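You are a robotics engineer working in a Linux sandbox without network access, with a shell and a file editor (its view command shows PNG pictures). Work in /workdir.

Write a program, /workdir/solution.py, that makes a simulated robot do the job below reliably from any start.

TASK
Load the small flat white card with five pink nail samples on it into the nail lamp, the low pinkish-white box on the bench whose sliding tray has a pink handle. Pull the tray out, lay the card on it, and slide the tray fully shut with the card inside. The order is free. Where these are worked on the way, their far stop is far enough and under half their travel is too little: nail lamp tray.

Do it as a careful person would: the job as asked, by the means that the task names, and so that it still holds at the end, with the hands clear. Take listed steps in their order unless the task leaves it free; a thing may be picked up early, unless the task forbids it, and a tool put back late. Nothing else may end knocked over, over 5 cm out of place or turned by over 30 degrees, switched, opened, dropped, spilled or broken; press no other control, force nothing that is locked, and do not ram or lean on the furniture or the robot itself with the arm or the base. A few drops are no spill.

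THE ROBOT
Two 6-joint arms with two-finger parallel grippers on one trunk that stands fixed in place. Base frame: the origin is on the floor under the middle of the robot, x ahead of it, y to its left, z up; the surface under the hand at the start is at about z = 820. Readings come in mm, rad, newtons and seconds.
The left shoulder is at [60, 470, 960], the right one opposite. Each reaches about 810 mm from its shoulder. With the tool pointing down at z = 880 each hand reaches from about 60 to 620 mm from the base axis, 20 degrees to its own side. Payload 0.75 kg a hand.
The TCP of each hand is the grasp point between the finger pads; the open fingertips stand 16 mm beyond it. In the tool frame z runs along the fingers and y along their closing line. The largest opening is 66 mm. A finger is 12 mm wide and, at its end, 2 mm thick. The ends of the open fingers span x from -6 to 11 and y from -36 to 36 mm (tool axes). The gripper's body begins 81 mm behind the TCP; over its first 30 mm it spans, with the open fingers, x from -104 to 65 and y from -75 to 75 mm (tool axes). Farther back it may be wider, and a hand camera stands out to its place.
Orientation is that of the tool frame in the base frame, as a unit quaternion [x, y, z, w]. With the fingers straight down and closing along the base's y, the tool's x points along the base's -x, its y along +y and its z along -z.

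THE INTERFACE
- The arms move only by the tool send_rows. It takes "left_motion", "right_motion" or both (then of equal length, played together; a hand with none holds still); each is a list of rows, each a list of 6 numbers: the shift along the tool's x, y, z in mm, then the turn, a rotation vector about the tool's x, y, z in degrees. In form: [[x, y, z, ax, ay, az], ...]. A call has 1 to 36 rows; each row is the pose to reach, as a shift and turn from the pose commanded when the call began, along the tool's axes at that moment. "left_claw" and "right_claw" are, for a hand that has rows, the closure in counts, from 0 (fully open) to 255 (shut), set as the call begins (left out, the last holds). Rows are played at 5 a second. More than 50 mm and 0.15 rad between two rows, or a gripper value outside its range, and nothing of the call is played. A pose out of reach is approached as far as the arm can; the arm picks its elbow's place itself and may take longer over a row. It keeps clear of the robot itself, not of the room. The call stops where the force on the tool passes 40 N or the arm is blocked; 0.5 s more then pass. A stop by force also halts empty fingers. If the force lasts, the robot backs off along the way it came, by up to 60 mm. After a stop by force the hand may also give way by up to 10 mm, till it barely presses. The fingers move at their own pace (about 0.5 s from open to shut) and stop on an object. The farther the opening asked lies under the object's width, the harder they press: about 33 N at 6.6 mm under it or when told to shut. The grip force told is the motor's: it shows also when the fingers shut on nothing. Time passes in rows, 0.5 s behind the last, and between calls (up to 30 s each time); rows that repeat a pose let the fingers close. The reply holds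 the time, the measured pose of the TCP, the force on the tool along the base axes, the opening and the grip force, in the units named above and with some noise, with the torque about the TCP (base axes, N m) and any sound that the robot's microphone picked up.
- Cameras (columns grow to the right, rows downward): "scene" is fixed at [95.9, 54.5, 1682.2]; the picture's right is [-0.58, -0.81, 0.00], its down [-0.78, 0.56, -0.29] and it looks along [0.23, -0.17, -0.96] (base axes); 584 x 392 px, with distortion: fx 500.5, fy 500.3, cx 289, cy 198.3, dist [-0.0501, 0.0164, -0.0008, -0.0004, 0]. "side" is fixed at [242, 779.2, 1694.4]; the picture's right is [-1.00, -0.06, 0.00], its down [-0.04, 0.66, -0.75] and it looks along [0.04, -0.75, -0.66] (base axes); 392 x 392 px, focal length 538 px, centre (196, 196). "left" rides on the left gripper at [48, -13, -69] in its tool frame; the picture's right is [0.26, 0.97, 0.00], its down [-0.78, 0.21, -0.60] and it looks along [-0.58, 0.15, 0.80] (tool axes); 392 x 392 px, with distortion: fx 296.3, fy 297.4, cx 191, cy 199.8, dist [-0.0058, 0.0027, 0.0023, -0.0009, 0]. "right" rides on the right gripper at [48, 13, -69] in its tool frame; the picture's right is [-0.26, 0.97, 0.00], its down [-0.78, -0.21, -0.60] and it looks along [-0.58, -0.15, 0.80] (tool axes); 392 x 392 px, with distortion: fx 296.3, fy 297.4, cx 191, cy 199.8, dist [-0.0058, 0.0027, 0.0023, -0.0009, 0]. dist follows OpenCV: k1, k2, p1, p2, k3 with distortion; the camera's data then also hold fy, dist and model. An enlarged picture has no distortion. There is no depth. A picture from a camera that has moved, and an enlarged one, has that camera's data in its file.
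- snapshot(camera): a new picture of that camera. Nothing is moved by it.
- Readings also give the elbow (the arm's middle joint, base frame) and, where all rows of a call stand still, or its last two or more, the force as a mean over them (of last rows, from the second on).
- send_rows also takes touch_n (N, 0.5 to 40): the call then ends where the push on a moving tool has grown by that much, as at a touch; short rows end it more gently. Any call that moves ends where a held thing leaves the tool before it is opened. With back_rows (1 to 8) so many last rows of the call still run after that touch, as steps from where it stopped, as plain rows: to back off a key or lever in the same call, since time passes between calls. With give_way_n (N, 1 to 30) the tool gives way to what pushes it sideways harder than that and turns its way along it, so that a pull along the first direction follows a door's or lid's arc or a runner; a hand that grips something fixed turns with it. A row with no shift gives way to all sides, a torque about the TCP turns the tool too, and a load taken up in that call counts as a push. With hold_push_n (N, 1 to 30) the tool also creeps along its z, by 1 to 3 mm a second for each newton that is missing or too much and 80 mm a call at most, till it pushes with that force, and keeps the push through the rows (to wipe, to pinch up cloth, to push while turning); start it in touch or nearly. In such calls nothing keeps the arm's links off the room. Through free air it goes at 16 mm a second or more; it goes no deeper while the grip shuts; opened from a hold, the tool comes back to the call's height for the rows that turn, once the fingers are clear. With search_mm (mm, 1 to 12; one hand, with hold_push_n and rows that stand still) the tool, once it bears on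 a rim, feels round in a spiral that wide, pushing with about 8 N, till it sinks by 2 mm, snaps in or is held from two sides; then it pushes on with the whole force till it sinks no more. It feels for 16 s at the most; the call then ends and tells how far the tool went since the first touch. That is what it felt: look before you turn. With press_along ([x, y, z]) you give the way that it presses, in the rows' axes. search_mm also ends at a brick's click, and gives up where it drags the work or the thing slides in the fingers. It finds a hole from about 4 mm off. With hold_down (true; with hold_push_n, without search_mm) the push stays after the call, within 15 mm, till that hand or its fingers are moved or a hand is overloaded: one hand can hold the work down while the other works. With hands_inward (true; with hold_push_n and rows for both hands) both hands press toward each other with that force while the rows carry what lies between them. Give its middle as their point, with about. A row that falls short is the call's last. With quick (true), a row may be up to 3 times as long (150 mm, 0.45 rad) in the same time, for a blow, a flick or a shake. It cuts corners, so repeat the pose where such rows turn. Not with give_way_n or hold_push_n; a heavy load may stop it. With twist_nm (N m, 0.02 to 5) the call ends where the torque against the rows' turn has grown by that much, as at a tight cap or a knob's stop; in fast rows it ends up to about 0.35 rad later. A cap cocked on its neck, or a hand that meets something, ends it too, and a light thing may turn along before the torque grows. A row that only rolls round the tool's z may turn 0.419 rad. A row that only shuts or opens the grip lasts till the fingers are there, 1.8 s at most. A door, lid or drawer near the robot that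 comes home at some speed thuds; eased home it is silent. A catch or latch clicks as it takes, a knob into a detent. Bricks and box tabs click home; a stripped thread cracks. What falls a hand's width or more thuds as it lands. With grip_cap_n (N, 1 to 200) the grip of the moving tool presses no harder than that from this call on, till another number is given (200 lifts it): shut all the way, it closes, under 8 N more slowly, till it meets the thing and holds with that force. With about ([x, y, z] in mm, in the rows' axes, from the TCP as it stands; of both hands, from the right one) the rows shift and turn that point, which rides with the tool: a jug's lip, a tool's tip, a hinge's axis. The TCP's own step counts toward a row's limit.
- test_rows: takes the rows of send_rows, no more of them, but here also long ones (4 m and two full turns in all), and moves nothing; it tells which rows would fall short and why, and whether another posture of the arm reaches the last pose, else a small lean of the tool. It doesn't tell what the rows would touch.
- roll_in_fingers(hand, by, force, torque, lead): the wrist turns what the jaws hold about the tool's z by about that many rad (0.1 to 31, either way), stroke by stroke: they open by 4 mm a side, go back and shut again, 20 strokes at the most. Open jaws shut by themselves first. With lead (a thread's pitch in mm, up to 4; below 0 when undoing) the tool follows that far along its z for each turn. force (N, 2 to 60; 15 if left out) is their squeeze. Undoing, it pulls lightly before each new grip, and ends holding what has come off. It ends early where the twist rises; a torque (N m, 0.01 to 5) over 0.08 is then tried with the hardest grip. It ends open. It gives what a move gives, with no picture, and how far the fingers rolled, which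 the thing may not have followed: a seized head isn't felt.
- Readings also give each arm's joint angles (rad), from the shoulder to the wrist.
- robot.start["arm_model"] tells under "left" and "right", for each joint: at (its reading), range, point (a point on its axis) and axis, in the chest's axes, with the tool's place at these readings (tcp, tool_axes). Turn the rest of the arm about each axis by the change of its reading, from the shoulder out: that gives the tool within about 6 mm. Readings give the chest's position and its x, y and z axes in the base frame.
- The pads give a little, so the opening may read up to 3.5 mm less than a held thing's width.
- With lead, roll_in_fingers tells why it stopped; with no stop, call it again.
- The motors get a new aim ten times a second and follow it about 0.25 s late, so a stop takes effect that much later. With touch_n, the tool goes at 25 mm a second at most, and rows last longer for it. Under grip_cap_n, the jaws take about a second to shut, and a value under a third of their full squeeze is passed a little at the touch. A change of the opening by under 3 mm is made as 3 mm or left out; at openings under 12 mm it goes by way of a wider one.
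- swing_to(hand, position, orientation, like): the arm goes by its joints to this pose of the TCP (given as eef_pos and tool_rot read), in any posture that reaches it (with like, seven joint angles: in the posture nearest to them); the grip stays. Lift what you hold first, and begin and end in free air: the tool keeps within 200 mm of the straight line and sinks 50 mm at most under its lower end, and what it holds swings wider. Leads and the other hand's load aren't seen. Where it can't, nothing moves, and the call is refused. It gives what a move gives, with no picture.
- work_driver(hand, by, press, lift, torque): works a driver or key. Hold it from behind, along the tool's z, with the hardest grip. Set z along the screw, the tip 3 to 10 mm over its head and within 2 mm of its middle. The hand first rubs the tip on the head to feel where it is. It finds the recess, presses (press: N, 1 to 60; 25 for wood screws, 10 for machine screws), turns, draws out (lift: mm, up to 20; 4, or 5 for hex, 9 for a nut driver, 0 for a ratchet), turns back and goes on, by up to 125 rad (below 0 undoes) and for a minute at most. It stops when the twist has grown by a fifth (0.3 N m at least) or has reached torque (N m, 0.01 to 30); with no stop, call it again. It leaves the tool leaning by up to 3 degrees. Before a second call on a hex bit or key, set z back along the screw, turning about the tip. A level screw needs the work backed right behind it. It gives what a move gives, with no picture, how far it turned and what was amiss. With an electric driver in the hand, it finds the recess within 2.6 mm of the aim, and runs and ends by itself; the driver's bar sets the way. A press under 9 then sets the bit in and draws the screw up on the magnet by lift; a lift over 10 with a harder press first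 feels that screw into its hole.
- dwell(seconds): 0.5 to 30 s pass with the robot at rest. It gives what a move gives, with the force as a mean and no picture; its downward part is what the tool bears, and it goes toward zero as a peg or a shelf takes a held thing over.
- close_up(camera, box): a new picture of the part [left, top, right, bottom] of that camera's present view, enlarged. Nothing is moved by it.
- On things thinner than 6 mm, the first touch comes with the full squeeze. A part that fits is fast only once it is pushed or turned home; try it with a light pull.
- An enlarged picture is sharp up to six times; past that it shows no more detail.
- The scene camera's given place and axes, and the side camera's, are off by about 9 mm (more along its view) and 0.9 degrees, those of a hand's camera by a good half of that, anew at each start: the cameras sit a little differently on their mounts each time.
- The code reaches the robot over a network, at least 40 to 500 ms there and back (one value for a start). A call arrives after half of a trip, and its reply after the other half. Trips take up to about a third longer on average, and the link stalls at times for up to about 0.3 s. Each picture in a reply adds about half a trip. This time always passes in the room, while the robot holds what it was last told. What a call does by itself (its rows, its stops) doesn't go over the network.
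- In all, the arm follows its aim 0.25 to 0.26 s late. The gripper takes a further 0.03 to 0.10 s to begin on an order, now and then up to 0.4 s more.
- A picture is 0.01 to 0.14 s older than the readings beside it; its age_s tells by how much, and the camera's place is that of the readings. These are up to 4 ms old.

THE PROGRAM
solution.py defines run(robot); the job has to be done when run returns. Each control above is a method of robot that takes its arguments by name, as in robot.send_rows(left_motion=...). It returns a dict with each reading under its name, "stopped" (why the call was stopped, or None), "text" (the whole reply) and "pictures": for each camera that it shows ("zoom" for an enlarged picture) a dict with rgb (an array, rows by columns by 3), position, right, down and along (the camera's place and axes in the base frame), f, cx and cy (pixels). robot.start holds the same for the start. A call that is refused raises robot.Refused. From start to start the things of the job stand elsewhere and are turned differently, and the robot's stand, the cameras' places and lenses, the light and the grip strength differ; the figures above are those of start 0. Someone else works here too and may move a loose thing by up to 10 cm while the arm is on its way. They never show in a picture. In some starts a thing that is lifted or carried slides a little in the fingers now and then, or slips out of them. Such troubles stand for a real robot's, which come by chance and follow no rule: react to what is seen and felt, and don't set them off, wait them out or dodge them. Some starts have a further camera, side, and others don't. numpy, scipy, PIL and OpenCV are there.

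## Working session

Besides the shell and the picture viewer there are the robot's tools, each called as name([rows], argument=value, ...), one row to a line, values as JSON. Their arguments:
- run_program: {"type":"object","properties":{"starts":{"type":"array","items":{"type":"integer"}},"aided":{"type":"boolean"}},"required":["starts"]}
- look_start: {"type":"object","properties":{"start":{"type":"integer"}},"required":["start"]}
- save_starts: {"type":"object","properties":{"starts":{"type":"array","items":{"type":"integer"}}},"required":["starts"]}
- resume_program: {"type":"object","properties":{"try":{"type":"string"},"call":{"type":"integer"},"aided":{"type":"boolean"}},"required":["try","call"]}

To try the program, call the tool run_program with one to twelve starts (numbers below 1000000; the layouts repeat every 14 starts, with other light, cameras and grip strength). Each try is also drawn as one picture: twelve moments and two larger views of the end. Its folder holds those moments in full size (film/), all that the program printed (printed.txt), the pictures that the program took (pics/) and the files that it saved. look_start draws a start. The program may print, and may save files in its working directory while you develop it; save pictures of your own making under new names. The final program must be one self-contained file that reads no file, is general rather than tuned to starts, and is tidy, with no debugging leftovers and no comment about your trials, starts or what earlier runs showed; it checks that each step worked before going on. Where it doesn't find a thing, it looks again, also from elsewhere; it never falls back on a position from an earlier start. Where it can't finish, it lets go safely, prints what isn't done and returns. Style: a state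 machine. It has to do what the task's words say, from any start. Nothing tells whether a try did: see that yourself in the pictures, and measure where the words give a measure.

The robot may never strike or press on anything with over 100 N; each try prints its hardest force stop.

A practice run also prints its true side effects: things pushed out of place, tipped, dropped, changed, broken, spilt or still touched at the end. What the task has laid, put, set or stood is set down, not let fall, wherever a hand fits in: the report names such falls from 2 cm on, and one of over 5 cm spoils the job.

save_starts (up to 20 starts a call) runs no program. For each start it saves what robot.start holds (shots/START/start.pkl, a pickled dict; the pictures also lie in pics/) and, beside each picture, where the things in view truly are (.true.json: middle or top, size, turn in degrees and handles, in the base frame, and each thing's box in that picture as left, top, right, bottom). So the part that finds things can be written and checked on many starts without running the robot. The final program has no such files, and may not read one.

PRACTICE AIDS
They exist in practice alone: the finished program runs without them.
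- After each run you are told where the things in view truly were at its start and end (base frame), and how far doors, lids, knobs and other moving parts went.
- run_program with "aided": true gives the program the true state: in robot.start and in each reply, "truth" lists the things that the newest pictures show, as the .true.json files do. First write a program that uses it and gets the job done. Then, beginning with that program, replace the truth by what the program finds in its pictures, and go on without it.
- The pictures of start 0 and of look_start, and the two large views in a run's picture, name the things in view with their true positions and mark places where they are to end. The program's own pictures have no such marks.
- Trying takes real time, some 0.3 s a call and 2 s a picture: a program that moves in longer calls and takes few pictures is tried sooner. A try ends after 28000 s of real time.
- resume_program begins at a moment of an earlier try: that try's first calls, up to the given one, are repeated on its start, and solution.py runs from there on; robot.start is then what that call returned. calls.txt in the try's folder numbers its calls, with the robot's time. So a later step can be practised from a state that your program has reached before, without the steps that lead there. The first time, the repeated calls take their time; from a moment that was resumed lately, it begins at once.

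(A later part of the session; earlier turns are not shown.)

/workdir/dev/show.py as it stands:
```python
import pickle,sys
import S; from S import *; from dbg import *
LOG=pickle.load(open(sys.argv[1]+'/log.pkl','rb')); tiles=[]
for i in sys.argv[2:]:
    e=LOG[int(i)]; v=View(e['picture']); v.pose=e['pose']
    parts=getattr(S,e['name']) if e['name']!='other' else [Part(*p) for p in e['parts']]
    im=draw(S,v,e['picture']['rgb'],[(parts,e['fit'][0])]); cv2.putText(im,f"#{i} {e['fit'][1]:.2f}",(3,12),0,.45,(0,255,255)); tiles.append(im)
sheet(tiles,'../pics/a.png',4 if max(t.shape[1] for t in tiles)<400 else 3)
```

run_program(starts=[0], aided=true)

```text
start 0: the program ran to its end; ended at 56 s after 57 calls; force stops 0; side effects: nail lamp was pushed out of place; picture: runs/006_start0/film.png
truly, at the start (base frame, mm): nail lamp tray middle [551.0, 50.0, 831.0], slid to 0.0 (shut 0.0, open 115.0); nail sample card middle [312.0, -202.0, 823.0], turned 63.0 degrees; squeegee middle [360.0, 260.0, 832.0], turned 90.0 degrees; nail lamp start button middle [535.0, 0.0, 909.0], slid to -0.0 (shut 0.0, open 2.0); folded glasses middle [550.0, 230.0, 841.0], turned -82.0 degrees; nail lamp middle [570.0, 50.0, 864.0], turned -90.0 degrees; glass cleaner spray middle [430.0, 425.0, 955.0], turned -30.0 degrees; wax tablet middle [620.0, -220.0, 829.0], turned -90.0 degrees; tap aerator middle [550.0, 380.0, 827.0], turned -90.0 degrees; wax tablet middle [620.0, -280.0, 829.0], turned -90.0 degrees; battery tester middle [545.0, -407.0, 829.0], turned -90.0 degrees; rechargeable battery middle [630.0, -360.0, 845.0], turned -90.0 degrees; mouth guard middle [634.0, 343.0, 826.0], turned -60.0 degrees; wax warmer dial middle [703.0, -210.0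, 860.0], turned to 0.0 degrees (shut 0.0, open 160.0); rechargeable battery middle [630.0, -395.0, 845.0], turned -90.0 degrees
truly, at the end (base frame, mm): nail lamp tray middle [448.0, 106.0, 831.0], slid to 40.8 (shut 0.0, open 115.0); nail sample card middle [312.0, -202.0, 823.0], turned 63.0 degrees; nail lamp bed top [452.0, 106.0, 832.0], turned -96.0 degrees; nail lamp start button middle [467.0, 54.0, 909.0], slid to -0.0 (shut 0.0, open 2.0); wax tablet middle [620.0, -220.0, 829.0], turned -90.0 degrees; wax tablet middle [620.0, -280.0, 829.0], turned -90.0 degrees; nail lamp middle [507.0, 101.0, 864.0], turned -96.0 degrees; nail lamp plug middle [661.0, -17.0, 836.0], turned 109.0 degrees; wax warmer dial middle [703.0, -210.0, 860.0], turned to 0.0 degrees (shut 0.0, open 160.0); dental drawer middle [514.0, -250.0, 656.0], slid to 0.0 (shut 0.0, open 495.0); glass cleaner spray middle [430.0, 425.0, 955.0], turned -30.0 degrees; rechargeable battery middle [630.0, -360.0, 845.0], turned -90.0 degrees; battery tester middle [545.0, -407.0, 829.0], turned -90.0 degrees; rechargeable battery middle [630.0, -395.0, 845.0], turned -90.0 degrees; nail lamp cord middle [668.0, 34.0, 836.0]; battery tester test button middle [545.0, -464.0, 839.0], slid to -0.0 (shut 0.0, open 2.0)
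truly, parts that move: nail lamp tray slides from 0 (shut) to 115 (open) mm: 0 at the start, 0 to 40.8 on the way, 40.8 at the end; nail lamp start button slides from 0 (shut) to 2 (open) mm: -0 at the start, -0 to -0 on the way, -0 at the end; wax warmer dial turns from 0 (shut) to 160 (open) degrees: 0 at the start, 0 to 0 on the way, 0 at the end; nails drawer slides from 0 (shut) to 495 (open) mm: 0 at the start, 0 to 0 on the way, 0 at the end; dental drawer slides from 0 (shut) to 495 (open) mm: 0 at the start, 0 to 0 on the way, 0 at the end; battery tester test button slides from 0 (shut) to 2 (open) mm: -0 at the start, -0 to -0 on the way, -0 at the end
lamp tray', 'centre': [475.0, 52.0, 831.0], 'handles': [[406.0, 50.0, 845.0]], 'moves': 'slides', 'axis': [-1.0, -0.02, 0.0], 'now': 38.9, 'shut_open': [0.0, 115.0]}, {'name': 'nail lamp', 'centre': [533.0, 53.0, 864.0], 'size': [190.0, 160.0, 88.0], 'yaw': -89.0, 'tilt': 0, 'foot_top_z': [820.0, 908.0]}]
   send l tip [372.6  49.1 841. ] len 38 left [-0.3 -0.7  2.6] [-0.3  0.  -0. ] F [10.1, -15.8, -7.7] w 59.7 t 32.1  
[{'name': 'nail lamp tray', 'centre': [437.0, 50.0, 831.0], 'handles': [[368.0, 48.0, 845.0]], 'moves': 'slides', 'axis': [-1.0, -0.02, 0.0], 'now': 40.8, 'shut_open': [0.0, 115.0]}, {'name': 'nail lamp', 'centre': [497.0, 51.0, 864.0], 'size': [190.0, 160.0, 88.0], 'yaw': -89.0, 'tilt': 0, 'foot_top_z': [820.0, 908.0]}]
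   grip l (0,) 66.0 0.0
   send l tip [347.   49.6 871.7] len 40 left [-0.6  0.6  0.1] [0.3 0.1 0.5] F [8.2, -16.7, -5.3] w 66.0 t 35.7  
score 0.8570915460586548
   fit#9 HANDLE_PARTS 1.00 [366.3  49.2 818.5] [-0.2  1.9  0.5] moved [-0.7 -0.8  0. ]
   error l [ -5.4 -13.1   7.7] [-0.9 -6.5 -1.6]
   send l tip [303.8  49.8 927.7] len 70 left [-0.6  1.2  1. ] [-0.2  0.1  0.2] F [1.6, 1.0, -8.8] w 66.0 t 37.1  
   send l tip [ 199.7  510.1 1064.9] len 491 left [ 4.7 -0.1  3. ] [ 2.1 -0.3  0.1] F [-6.5, -4.3, -9.7] w 66.0 t 40.5  
   send r tip [ 352. -150.  910.] len 418 left [ 5.4 -0.6 11.3] [ 0.7 -1.4  0.1] F [-7.5, -9.1, 0.5] w 66.0 t 43.5  
   send r tip [ 352. -150.  910.] len 12 left [-0.5  0.8 -0.3] [ 0.1  0.  -0.4] F [4.4, 4.7, -4.5] w 66.0 t 44.5  
   fit#10 other 1.00 [2.3 2.2 0.5] [ 0.3 -0.2 -0.4] moved [-0.8  0.4  1.7]
   send r tip [312. -60. 865.] len 108 left [-5.1  1.  -1.6] [0.  0.2 0.1] F [-5.3, -11.7, 1.9] w 66.0 t 46.4  
   send r tip [312. -60. 865.] len 5 left [0.6 1.7 2.7] [ 0.2 -0.1  0.1] F [7.4, 12.4, -3.1] w 66.0 t 47.3  
   send r tip [372. -60. 865.] len 61 left [ 0.1  1.8 -1.3] [-0.1  0.2  0. ] F [-10.6, -10.7, 0.2] w 66.0 t 48.6  
   send r tip [ 437. -100.  865.] len 77 left [ 0.5  0.7 -0.1] [-0.1 -0.5  0.1] F [-11.1, -7.9, -0.2] w 66.0 t 50.0  
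   send r tip [437. -30. 865.] len 70 left [-1.4  3.2  3.7] [0.1 0.1 0.2] F [-9.6, -12.4, 1.1] w 66.0 t 51.2  
   send r tip [437. -30. 865.] len 5 left [-0.2 -1.7 -0.8] [-0.1  0.2  0. ] F [-13.3, -13.9, -0.1] w 66.0 t 52.2  
   send r tip [437.  30. 865.] len 57 left [-2.1  1.2  1.9] [0.1 0.  0.1] F [-13.3, -19.9, -1.0] w 66.0 t 53.5  
   send r tip [ 422. -150.  910.] len 187 left [ 2.7 -0.1  1.8] [ 0.2 -1.  -0.3] F [12.0, 10.2, -1.1] w 66.0 t 55.7
```

```bash
cd /workdir; head -48 runs/006_start0/printed.txt | cut -c1-330; cd dev; python3 show.py ../runs/006_start0 1 4 7 8; ls ../runs/006_start0/pics/*.png | xargs -n1 basename | tr '\n' ' '
```

```text
   send r tip [ 200.1 -509.9 1064.9] len 360 left [ 0.2  1.9 -3.4] [-0.5  1.1 -0. ] F [8.6, -0.1, 5.6] w 66.0 t 2.8  
   send l tip [307.9  50.  931.1] len 139 left [ 0.1 -2.6  2.3] [-0.4 -0.3 -0.1] F [1.3, -2.9, 5.6] w 66.0 t 5.0  
   fit#0 other 0.99 [ 2.5 -2.6  1.6] [-0.1  0.1  0.2] moved [ 0.7 -0.1 -0.2]
score 0.897616982460022
   fit#1 HANDLE_PARTS 1.00 [472.8  69.3 796.3] [ 1.   6.5 -0.9] moved [-9.2 -0.2  4.8]
   error l [ -6.  -19.7   3.8] [-1.  -6.4  0.9]
   send l tip [356.7  50.  861.5] len 91 left [ 0.4  2.3 -4. ] [ 0.6  0.5 -0.1] F [-3.4, 4.7, 3.9] w 66.0 t 6.7  
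   send l tip [356.7  50.  861.5] len 5 left [ 1.2 -1.7  4. ] [-0.4 -0.5  0.3] F [-0.7, -0.3, 4.7] w 66.0 t 7.6  
   send l tip [356.7  50.  861.5] len 5 left [-1.5  1.5 -2.5] [ 0.1 -0.1 -0.4] F [-1.3, 6.3, -5.9] w 66.0 t 8.6  
   send l tip [356.7  50.  861.5] len 3 left [0.1 0.6 0.8] [0.  0.3 0.1] F [6.2, -13.8, -1.1] w 66.0 t 9.6  
score 0.8975276350975037
   fit#2 HANDLE_PARTS 1.00 [481.8  47.6 820.6] [-0.6 -1.7  1. ] moved [-0.2 -0.9  0.6]
   error l [ -4.  -15.5   7.1] [-0.5 -4.8 -0.1]
   send l tip [356.7  50.  861.5] len 5 left [1.7 0.1 1.6] [-0.2 -0.1  0.4] F [0.7, 0.6, 3.8] w 66.0 t 10.6  
score 0.892886221408844
   fit#3 HANDLE_PARTS 1.00 [482.   51.2 820.3] [ 0.5 -0.2  1. ] moved [-0.  -0.3  0.3]
   error l [ -3.9 -13.8   7.2] [-1.1 -4.6 -1.1]
   send l tip [454.5  50.  886.1] len 102 left [-0.   0.  -2.2] [-0.1 -0.4  0.2] F [-12.9, 17.6, -1.5] w 66.0 t 12.3  
score 0.8734826445579529
   fit#4 HANDLE_PARTS 1.00 [480.2  47.  818.1] [-1.2  2.2 -1.6] moved [-1.8 -0.   1.1]
   error l [ -5.5 -13.5   7.8] [ 0.2 -6.9  0.4]
   send l tip [471.1  50.  862.3] len 32 left [ 0.7 -0.4  1.4] [ 0.1 -0.  -0.1] F [-12.3, 14.7, 2.4] w 66.0 t 13.6  
   send l tip [471.1  50.  862.3] len 2 left [-0.1  0.2  1.2] [ 0.1 -0.  -0.2] F [-12.7, 17.1, -0.4] w 66.0 t 14.6  
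   send l tip [471.1  50.  862.3] len 1 left [ 0.  -0.2 -0.6] [-0.1 -0.1 -0.3] F [-4.1, 7.4, -5.7] w 66.0 t 15.6  
   fit#5 HANDLE_PARTS 1.00 [481.5  49.2 820. ] [-0.2 -0.3  0.1] moved [-0.5 -0.8  0. ]
   error l [ -4.6 -12.9   7.9] [ 0.4 -6.6  0.2]
   send l tip [471.1  50.  862.3] len 2 left [3.  0.8 2.6] [-0.3 -0.3  0.2] F [13.6, -15.6, -1.7] w 66.0 t 16.6  
   send l tip [471.1  50.  862.3] len 4 left [-1.6  1.9 -0.9] [0.3 0.  0.4] F [3.9, -6.2, -3.8] w 66.0 t 17.6  
   send l tip [471.1  50.  862.3] len 3 left [ 0.2 -1.3  1.8] [-0.1 -0.1 -0.3] F [12.5, -14.3, -1.8] w 66.0 t 18.6  
   send l tip [471.1  50.  862.3] len 2 left [1.7 1.2 0.4] [-0.1 -0.1 -0. ] F [-4.0, 6.9, -6.5] w 66.0 t 19.5  
   fit#6 HANDLE_PARTS 1.00 [482.2  50.3 820. ] [-0.  -0.4 -0.2] moved [ 0.2  0.3 -0. ]
   error l [ -4.4 -13.2   8. ] [ 0.4 -6.2  0.4]
   send l tip [478.5  50.  851.6] len 14 left [-1.3  0.4 -4.3] [0.4 0.5 0.3] F [-5.8, 5.9, 3.6] w 66.0 t 20.8  
   send l tip [478.5  50.  851.6] len 5 left [ 1.8 -1.7  1.5] [-0.4 -0.2 -0.2] F [-10.5, 15.6, 0.7] w 66.0 t 21.8  
   fit#7 HANDLE_PARTS 0.98 [482.   50.3 819.6] [-0.  -0.3 -0. ] moved [-0.   0.3 -0.4]
   error l [ -4.2 -13.5   8.5] [ 0.5 -5.9  0.4]
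   send l tip [486.  50. 841.] len 13 left [-0.   0.2  0.5] [-0.4 -0.5 -0.3] F [-13.5, 14.5, 2.1] w 66.0 t 23.1  
   fit#8 HANDLE_PARTS 0.93 [481.9  50.  819.6] [-0.1  0.7 -0.1] moved [-0.1 -0.  -0.4]
   error l [ -4.5 -13.5   8.9] [ 0.5 -6.6  0.5]
   grip l (255, 20) 59.4 19.5
   send l tip [449.6  49.1 841. ] len 38 left [-2.3 -2.   0.8] [0.1 0.3 0. ] F [15.4, -15.5, -4.9] w 59.7 t 27.6  
[{'name': 'nail lamp tray', 'centre': [516.0, 51.0, 831.0], 'handles': [[447.0, 50.0, 845.0]], 'moves': 'slides', 'axis': [-1.0, 0.0, 0.0], 'now': 32.3, 'shut_open': [0.0, 115.0]}, {'name': 'nail lamp', 'centre': [567.0, 51.0, 864.0], 'size': [190.0, 160.0, 88.0], 'yaw': -90.0, 'tilt': 0, 'foot_top_z': [820.0, 908.0]}]
   send l tip [411.7  49.1 841. ] len 41 left [ 1.2 -1.6  1.7] [-0.2 -0.7 -0.6] F [11.2, -14.7, -5.5] w 59.7 t 29.9  
[{'name': 'nail lamp tray', 'centre': [475.0, 52.0, 831.0], 'handles': [[406.0, 50.0, 845.0]], 'moves': 'slides', 'axis': [-1.0, -0.02, 0.0], 'now': 38.9, 'shut_open': [0.0, 115.0]}, {'name': 'nail lamp', 'centre': [533.0, 53.0, 864.0], 'size': [190.0, 160.0, 88.0], 'yaw': -89.0, 'tilt': 0, 'foot_top_z': [820.0, 908.0]}]
   send l tip [372.6  49.1 841. ] len 38 left [-0.3 -0.7  2.6] [-0.3  0.  -0. ] F [10.1, -15.8, -7.7] w 59.7 t 32.1  
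[{'name': 'nail lamp tray', 'centre': [437.0, 50.0, 831.0], 'handles': [[368.0, 48.0, 845.0]], 'moves': 'slides', 'axis': [-1.0, -0.02, 0.0], 'now': 40.8, 'shut_open': [0.0, 115.0]}, {'name': 'nail lamp', 'centre': [497.0, 51.0, 864.0], 'size': [190.0, 160.0, 88.0], 'yaw': -89.0, 'tilt': 0, 'foot_top_z': [820.0, 908.0]}]
   grip l (0,) 66.0 0.0
   send l tip [347.   49.6 871.7] len 40 left [-0.6  0.6  0.1] [0.3 0.1 0.5] F [8.2, -16.7, -5.3] w 66.0 t 35.7  
000_left.png 000_right.png 000_scene.png 000_side.png 003_left.png 009_left.png 012_left.png 014_left.png 018_left.png 024_left.png 028_left.png 030_left.png 032_left.png 035_scene.png 037_scene.png 039_scene.png 041_left.png 043_left.png 047_zoom.png 050_right.png 054_right.png 056_right.png 058_right.png 062_right.png 064_right.png 
```

View /workdir/pics/a.png

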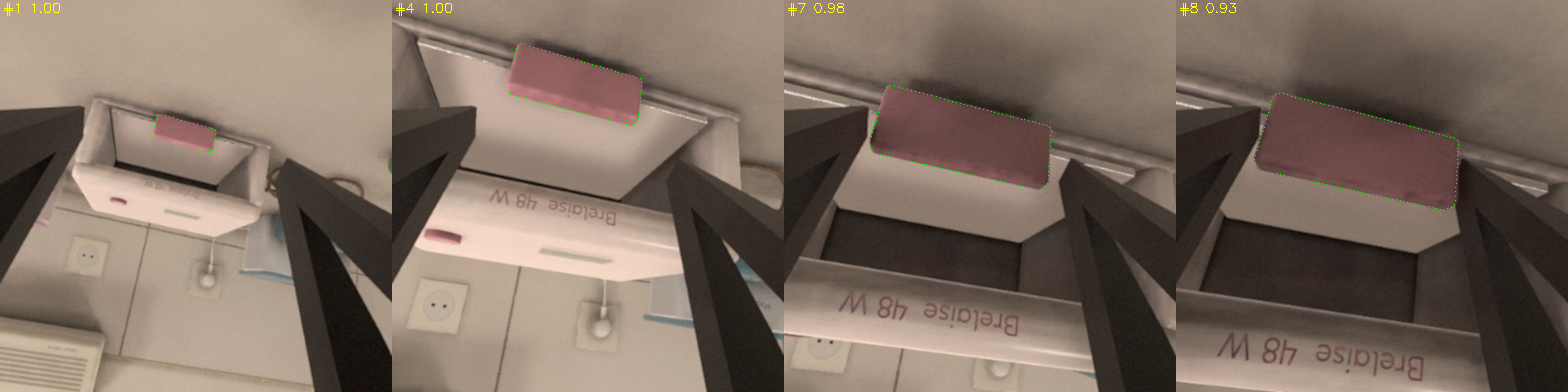

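```bash
cd /workdir/dev; ls -la . ../runs; cat p1_head.py
```

```text
.:
total 148
drwxr-xr-x 2 agent agent  4096 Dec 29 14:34 .
drwxr-xr-x 7 agent agent  4096 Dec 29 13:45 ..
-rw-r--r-- 1 agent agent 23833 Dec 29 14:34 S.py
-rw-r--r-- 1 agent agent  1066 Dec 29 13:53 an1.py
-rw-r--r-- 1 agent agent   939 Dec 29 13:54 an2.py
-rw-r--r-- 1 agent agent  1018 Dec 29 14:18 an3.py
-rw-r--r-- 1 agent agent  2104 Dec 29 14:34 d_log.py
-rw-r--r-- 1 agent agent   758 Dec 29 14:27 dbg.py
-rw-r--r-- 1 agent agent  1335 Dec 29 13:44 e1.py
-rw-r--r-- 1 agent agent  1972 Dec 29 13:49 e2.py
-rw-r--r-- 1 agent agent  1415 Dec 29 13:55 e3.py
-rw-r--r-- 1 agent agent  1872 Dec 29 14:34 e4.py
-rw-r--r-- 1 agent agent  1496 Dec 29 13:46 geo.py
-rw-r--r-- 1 agent agent  1178 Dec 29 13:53 kin.py
-rw-r--r-- 1 agent agent  1697 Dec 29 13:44 lib0.py
-rw-r--r-- 1 agent agent   629 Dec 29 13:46 mont.py
-rw-r--r-- 1 agent agent  3742 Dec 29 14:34 p1_head.py
-rw-r--r-- 1 agent agent 10820 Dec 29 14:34 p2_vision.py
-rw-r--r-- 1 agent agent  9271 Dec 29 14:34 p3_arm.py
-rw-r--r-- 1 agent agent   859 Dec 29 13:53 plot.py
-rw-r--r-- 1 agent agent   515 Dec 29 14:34 show.py
-rw-r--r-- 1 agent agent  2238 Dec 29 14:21 t1.py
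-rw-r--r-- 1 agent agent  1975 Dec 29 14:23 t2.py
-rw-r--r-- 1 agent agent   760 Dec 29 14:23 t3.py
-rw-r--r-- 1 agent agent   860 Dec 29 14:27 t4.py
-rw-r--r-- 1 agent agent  2414 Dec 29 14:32 t5.py
-rw-r--r-- 1 agent agent  6076 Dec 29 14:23 v0.py

../runs:
total 24
drwxr-xr-x 6 agent agent 4096 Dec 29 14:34 .
drwxr-xr-x 7 agent agent 4096 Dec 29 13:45 ..
drwxr-xr-x 4 agent agent 4096 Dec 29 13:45 003_start0
drwxr-xr-x 4 agent agent 4096 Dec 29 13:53 004_start0
drwxr-xr-x 4 agent agent 4096 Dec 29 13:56 005_start0
drwxr-xr-x 4 agent agent 4096 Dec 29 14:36 006_start0
"""Load the nail sample card into the nail lamp.

One hand picks the card up by its long edges, the other pulls the tray out by its handle, the
card is laid on the tray and the tray is pushed shut. The fixed cameras tell roughly where things
are; each hand then measures its work with its own camera. Lengths are in mm, poses are 4 x 4.
"""
import itertools
import math
from collections import Counter, namedtuple

import cv2
import numpy as np
from scipy.ndimage import gaussian_filter1d
from scipy.spatial.transform import Rotation

BENCH_Z = 820.0
WORK_AREA = (150.0, 850.0, -650.0, 650.0)

# Card frame: in the middle of its underside, x along the row of nails.
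CARD_SIZE = np.array([80.0, 45.0, 4.0])
NAIL_RADII = np.array([5.85, 11.7, 1.5])
NAIL_PLACES, NAIL_Z = (-30.0, -15.0, 0.0, 15.0, 30.0), 4.5

# Lamp frame: on the bench under the shut handle, x into the lamp.
# The tray frame is the same, but rides with the tray.
LAMP_SIZE, LAMP_CENTRE = np.array([160.0, 190.0, 92.0]), np.array([88.0, 0.0, 46.0])
LAMP_TOP = 88.0
DISPLAY_SIZE, DISPLAY_CENTRE = np.array([20.0, 40.0, 0.0]), np.array([53.0, 20.0, 88.0])
BUTTON_RADIUS, BUTTON_CENTRE = 8.7, np.array([53.0, -50.0, 90.0])
HANDLE_SIZE, HANDLE_CENTRE = np.array([7.0, 60.0, 24.0]), np.array([0.0, 0.0, 25.0])
BED_SIZE, BED_CENTRE = np.array([120.0, 150.0, 3.0]), np.array([73.0, 0.0, 10.5])
BED_TOP = 12.0
TRAVEL = 115.0

# Tool frame.
OPENING = 66.0
TIP = np.array([2.5, 0.0, 16.0])
TIP_HALF_WIDTH = 5.0


# ---------------------------------------------------------------- geometry

def rotation(vector):
    return cv2.Rodrigues(np.asarray(vector, float))[0]


def turn_of(matrix):
    return Rotation.from_matrix(matrix[:3, :3]).as_rotvec()


def pose(position=(0, 0, 0), matrix=np.eye(3)):
    result = np.eye(4)
    result[:3, :3], result[:3, 3] = matrix, position
    return result


def flat_pose(x, y, z, yaw=0.0):
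    return pose((x, y, z), rotation((0, 0, yaw)))


def yaw_of(frame):
    return math.atan2(frame[1, 0], frame[0, 0])


def inverse(frame):
    return pose(-frame[:3, :3].T @ frame[:3, 3], frame[:3, :3].T)


def carry(frame, points):
    return np.asarray(points) @ frame[:3, :3].T + frame[:3, 3]


def difference(start, end):
    """Shift and turn from one pose to another, along the base axes."""
    return np.r_[end[:3, 3] - start[:3, 3], turn_of(end[:3, :3] @ start[:3, :3].T)]


def nudged(frame, change):
    return pose(frame[:3, 3] + change[:3], rotation(change[3:]) @ frame[:3, :3])


def sphere(count):
    k = np.arange(count) + 0.5
    z, around = 1 - 2 * k / count, k * math.pi * (3 - math.sqrt(5))
    return np.c_[np.sqrt(1 - z * z) * np.cos(around), np.sqrt(1 - z * z) * np.sin(around), z]


def box(size, centre, rounding=0.0):
    corners = np.array(list(itertools.product((-0.5, 0.5), repeat=3))) * (size - 2 * rounding)
    if rounding:
        corners = (corners[:, None] + rounding * sphere(80)).reshape(-1, 3)
    return corners + centre


def ring(radii, centre):
    around = np.linspace(0, 2 * math.pi, 48, endpoint=False)
    return np.c_[radii[0] * np.cos(around), radii[1] * np.sin(around), 0 * around] + centre


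def nail(x):
    return np.vstack([ring(NAIL_RADII * math.cos(a), (x, 0, NAIL_Z + NAIL_RADII[2] * math.sin(a)))
                      for a in np.linspace(0, 1.3, 7)])


def finger(sign, opening, length):
    """Corners of the wedge that makes up the last `length` of a finger."""
    return np.array([[TIP[0] + flank * TIP_HALF_WIDTH + slope * back,
                      sign * (opening / 2 + 0.082 * back + outer * (1.7 + 0.335 * back)),
                      TIP[2] - back]
                     for flank, slope in ((-1, -0.326), (1, 0.208))
                     for outer in (0, 1) for back in (0, length)])
```

```bash
cd /workdir/dev; cat p2_vision.py
```

```text
# ---------------------------------------------------------------- seeing

# A convex body, the channel in which it stands out, and the z from which on its outline counts.
Part = namedtuple("Part", "points channel above", defaults=[-np.inf])
Fit = namedtuple("Fit", "pose support")

CARD_PARTS = [Part(nail(x), "pink") for x in NAIL_PLACES] + [
    Part(box(CARD_SIZE, (0, 0, CARD_SIZE[2] / 2), 1.5), "light", CARD_SIZE[2] - 1.6)]
HANDLE_PARTS = [Part(box(HANDLE_SIZE, HANDLE_CENTRE, 2.0), "pink")]
LAMP_PARTS = [Part(box(DISPLAY_SIZE, DISPLAY_CENTRE), "green"),
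              Part(np.vstack([ring([BUTTON_RADIUS] * 2, BUTTON_CENTRE + (0, 0, z)) for z in (-2, 2)]), "pink")]

# A thing seen from above: patches of (outline, log brightness, log redness), painted in order.
Pattern = namedtuple("Pattern", "patches height grain full_turn")
CARD_PATTERN = Pattern([(box(CARD_SIZE + 12, 0), 0.0, 0.0), (box(CARD_SIZE, 0), 0.3, -0.02)]
                       + [(nail(x), 0.2, 0.12) for x in NAIL_PLACES], CARD_SIZE[2], 1.5, math.pi)
LAMP_PATTERN = Pattern([(box(np.array([90.0, 160.0, 0.0]), (65, 0, 0)), 0.0, 0.0),
                        (LAMP_PARTS[0].points, -0.3, -0.17), (LAMP_PARTS[1].points, -0.3, 0.25)],
                       LAMP_TOP, 3.0, 2 * math.pi)
# The handle is sought on the upright plane of its face.
HANDLE_FACE = pose(HANDLE_CENTRE, np.array([[0.0, 0.0, -1.0], [-1.0, 0.0, 0.0], [0.0, 1.0, 0.0]]))
HANDLE_PATTERN = Pattern([(box(np.array([84.0, 48.0, 0.0]), 0), 0.0, 0.0),
                          (box(np.array([60.0, 27.0, 0.0]), 0), -0.1, 0.3)], 0.0, 1.5, 0.1)


def sample(image, pixels):
    pixels = pixels.astype(np.float32)
    return cv2.remap(image, pixels[..., 0], pixels[..., 1], cv2.INTER_LINEAR,
                     borderMode=cv2.BORDER_CONSTANT, borderValue=[np.nan] * 4)


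class View:
    """A picture and the camera that took it."""

    def __init__(self, picture):
        axes = np.column_stack([picture["right"], picture["down"], picture["along"]])
        self.pose = pose(picture["position"], Rotation.from_matrix(axes).as_matrix())
        self.focal = np.array([picture["f"], picture.get("fy", picture["f"])])
        self.centre = np.array([picture["cx"], picture["cy"]]) - 0.5
        self.dist = picture.get("dist", np.zeros(5))
        rgb = cv2.GaussianBlur(picture["rgb"].astype(np.float32), (0, 0), 0.6)
        self.size = np.array(rgb.shape[1::-1])
        light, pink = rgb.mean(2), rgb[..., 0] - rgb[..., 1]
        level = float(np.percentile(light, 75)) + 10
        cast = float(np.median((pink / (light + 10))[light > 0.5 * level]))
        pink = (pink - cast * light) / level
        self.channels = {"light": light / level, "dark": -light / level, "pink": 2 * pink, "green": -2 * pink,
                         "brightness": np.log((light + 10) / level),
                         "redness": np.log((rgb[..., 0] + 20) / (rgb[..., 1] + 20)) - cast}

    def project(self, points):
        local = carry(inverse(self.pose), points)
        depth = np.maximum(local[..., 2], 1e-3)
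        x, y = np.clip(local[..., 0] / depth, -1.5, 1.5), np.clip(local[..., 1] / depth, -1.5, 1.5)
        k1, k2, p1, p2, k3 = self.dist
        r2 = x * x + y * y
        gain = 1 + r2 * (k1 + r2 * (k2 + r2 * k3))
        return np.stack([x * gain + 2 * p1 * x * y + p2 * (r2 + 2 * x * x),
                         y * gain + 2 * p2 * x * y + p1 * (r2 + 2 * y * y)], -1) * self.focal + self.centre

    def scale(self, point):
        """Pixels to the millimetre at a point."""
        return self.focal[0] / max(carry(inverse(self.pose), point)[2], 1.0)

    def hide(self, points):
        """Blank out what a convex body covers."""
        mask = np.zeros(self.size[::-1], np.uint8)
        cv2.fillConvexPoly(mask, cv2.convexHull(self.project(points).astype(np.int32)), 1)
        mask = cv2.dilate(mask, np.ones((7, 7), np.uint8)) > 0
        for image in self.channels.values():
            image[mask] = np.nan

    def outline(self, part, frame):
        """Points along a part's silhouette, in its own frame, and their outward normals in the picture."""
        pixels = self.project(carry(frame, part.points))
        first = cv2.convexHull(pixels.astype(np.float32), returnPoints=False).ravel()
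        second = np.roll(first, -1)
        sides = pixels[second] - pixels[first]
        lengths = np.linalg.norm(sides, axis=1) + 1e-9
        ends = np.cumsum(lengths)
        along = np.linspace(0, ends[-1], int(np.clip(ends[-1] / 4, 12, 200)), endpoint=False)
        side = np.searchsorted(ends, along, side="right")
        rest = ((ends[side] - along) / lengths[side])[:, None]
        points = rest * part.points[first[side]] + (1 - rest) * part.points[second[side]]
        normals = sides[side, ::-1] * (1, -1) / lengths[side, None]
        keep = points[:, 2] > part.above
        return points[keep], normals[keep]

    def edges(self, channel, pixels, normals, span):
        """How far along each normal the channel falls most steeply, whether it clearly does,
        and whether the place is in sight at all."""
        steps = np.arange(-span - 4, span + 4.01, 0.5)
        lines = pixels[:, None] + steps[None, :, None] * normals[:, None]
        across = (normals[:, ::-1] * (1, -1))[:, None]
        profile = sum(sample(self.channels[channel], lines + k * across) for k in (-1.5, 0, 1.5)) / 3
        fall = -2 * gaussian_filter1d(profile, 2, axis=1, order=1, truncate=3)
        in_sight = np.isfinite(fall[:, len(steps) // 2])
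        fall = np.nan_to_num(fall)
        best = 8 + np.argmax(fall[:, 8:-8] * np.exp(-0.4 * (steps[8:-8] / span) ** 2), axis=1)
        before, peak, after = (fall[np.arange(len(best)), best + k] for k in (-1, 0, 1))
        fraction = np.clip(0.5 * (before - after) / np.minimum(before - 2 * peak + after, -1e-9), -1, 1)
        return steps[best] + 0.5 * fraction, (peak > 0.018) & (before * after > 0), in_sight

    def fit(self, parts, guess, reach, shift_doubt, turn_doubt):
        """Move the parts from a guessed pose, at most `reach` off, until their outlines lie on edges.

        The doubts (mm and rad, along the guess's axes) tie the result to the guess. The support is
        the share of the outline in sight that has found its edge; hidden outline counts a little
        against it."""
        pivot = np.vstack([part.points for part in parts]).mean(0)
        anchor = guess @ pose(pivot)
        tie = np.kron(np.eye(2), guess[:3, :3].T) / np.r_[np.broadcast_to(shift_doubt, 3),
                                                         np.broadcast_to(turn_doubt, 3)][:, None]
        frame, support = guess, 0.0
        for span in np.round(np.geomspace(np.clip(reach * self.scale(anchor[:3, 3]), 3, 40), 3, 5)):
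            found, total = [], 0
            for part in parts:
                points, normals = self.outline(part, frame)
                if len(points):
                    pixels = self.project(carry(frame, points))
                    offsets, clear, in_sight = self.edges(part.channel, pixels, normals, span)
                    found.append(np.c_[points - pivot, normals, pixels + offsets[:, None] * normals][clear])
                    total += np.where(in_sight | clear, 1.0, 0.3).sum()
            if sum(map(len, found)) < 12:
                return Fit(guess, 0.0)
            points, normals, targets = np.split(np.vstack(found), (3, 5), axis=1)
            centred = frame @ pose(pivot)
            for softness in np.geomspace(span, max(1.0, span / 5), 4):
                world = carry(centred, points)
                pixels = self.project(world)
                misses = ((targets - pixels) * normals).sum(1)
                slopes = np.stack([((self.project(world + 0.01 * axis) - pixels) * normals).sum(1) / 0.01
                                   for axis in np.eye(3)], 1)
                slopes = np.c_[slopes, np.cross(world - centred[:3, 3], slopes)]
                weights = 1 / (1 + (misses / softness) ** 2) ** 2
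                centred = nudged(centred, np.linalg.solve(
                    slopes.T @ (slopes * weights[:, None]) + tie.T @ tie,
                    slopes.T @ (weights * misses) - tie.T @ tie @ difference(anchor, centred)))
            frame = centred @ pose(-pivot)
            support = (np.abs(misses) < 1.5).sum() / total
        return Fit(frame, support)

    def search(self, pattern, floor, area, count):
        """Likeliest poses of a pattern on the plane of `floor`, within an area of that frame,
        as (score, pose), best first."""
        xs, ys = np.arange(area[0], area[1], pattern.grain), np.arange(area[2], area[3], pattern.grain)
        pixels = self.project(carry(floor, np.stack([*np.meshgrid(xs, ys), np.full((len(ys), len(xs)),
                                                                                  pattern.height)], -1)))
        weight = np.array([1.0, 3.0], np.float32)
        plan = np.dstack([np.clip(sample(self.channels["brightness"], pixels), -0.5, 0.6),
                          np.clip(sample(self.channels["redness"], pixels), -0.2, 0.3)]) * weight
        plan = np.nan_to_num(plan)
        middle = np.append(pattern.patches[0][0].mean(0)[:2], 0)
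        half = int(np.linalg.norm((pattern.patches[0][0] - middle)[:, :2], axis=1).max() / pattern.grain) + 1
        scores, yaws = np.zeros(plan.shape[:2]), np.zeros(plan.shape[:2])
        for yaw in np.arange(0, pattern.full_turn - 1e-6, math.radians(7.5)):
            canvas = np.zeros((2 * half + 1, 2 * half + 1, 3), np.float32)
            for points, brightness, redness in pattern.patches:
                corners = ((points - middle) @ rotation((0, 0, yaw)).T)[:, :2] / pattern.grain + half
                cv2.fillConvexPoly(canvas, cv2.convexHull(np.round(16 * corners).astype(np.int32)),
                                   (brightness, redness, 1.0), shift=4)
            mask = canvas[..., 2] / canvas[..., 2].sum()
            model = cv2.GaussianBlur(canvas[..., :2], (0, 0), 0.7) * weight
            model -= (model * mask[..., None]).sum((0, 1))
            agreement = sum(cv2.filter2D(plan[..., k], -1, model[..., k] * mask) for k in (0, 1))
            spread = cv2.filter2D((plan ** 2).sum(2), -1, mask) - (cv2.filter2D(plan, -1, mask) ** 2).sum(2)
            score = agreement / np.sqrt((np.maximum(spread, 0) + 0.004) * ((model ** 2).sum(2) * mask).sum())
            yaws[score > scores], scores = yaw, np.maximum(scores, score)
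        found = []
        for _ in range(count):
            row, column = np.unravel_index(scores.argmax(), scores.shape)
            found.append((scores[row, column],
                          floor @ flat_pose(xs[column], ys[row], 0, yaws[row, column]) @ pose(-middle)))
            cv2.circle(scores, (int(column), int(row)), half // 2, 0, -1)
        return found
```

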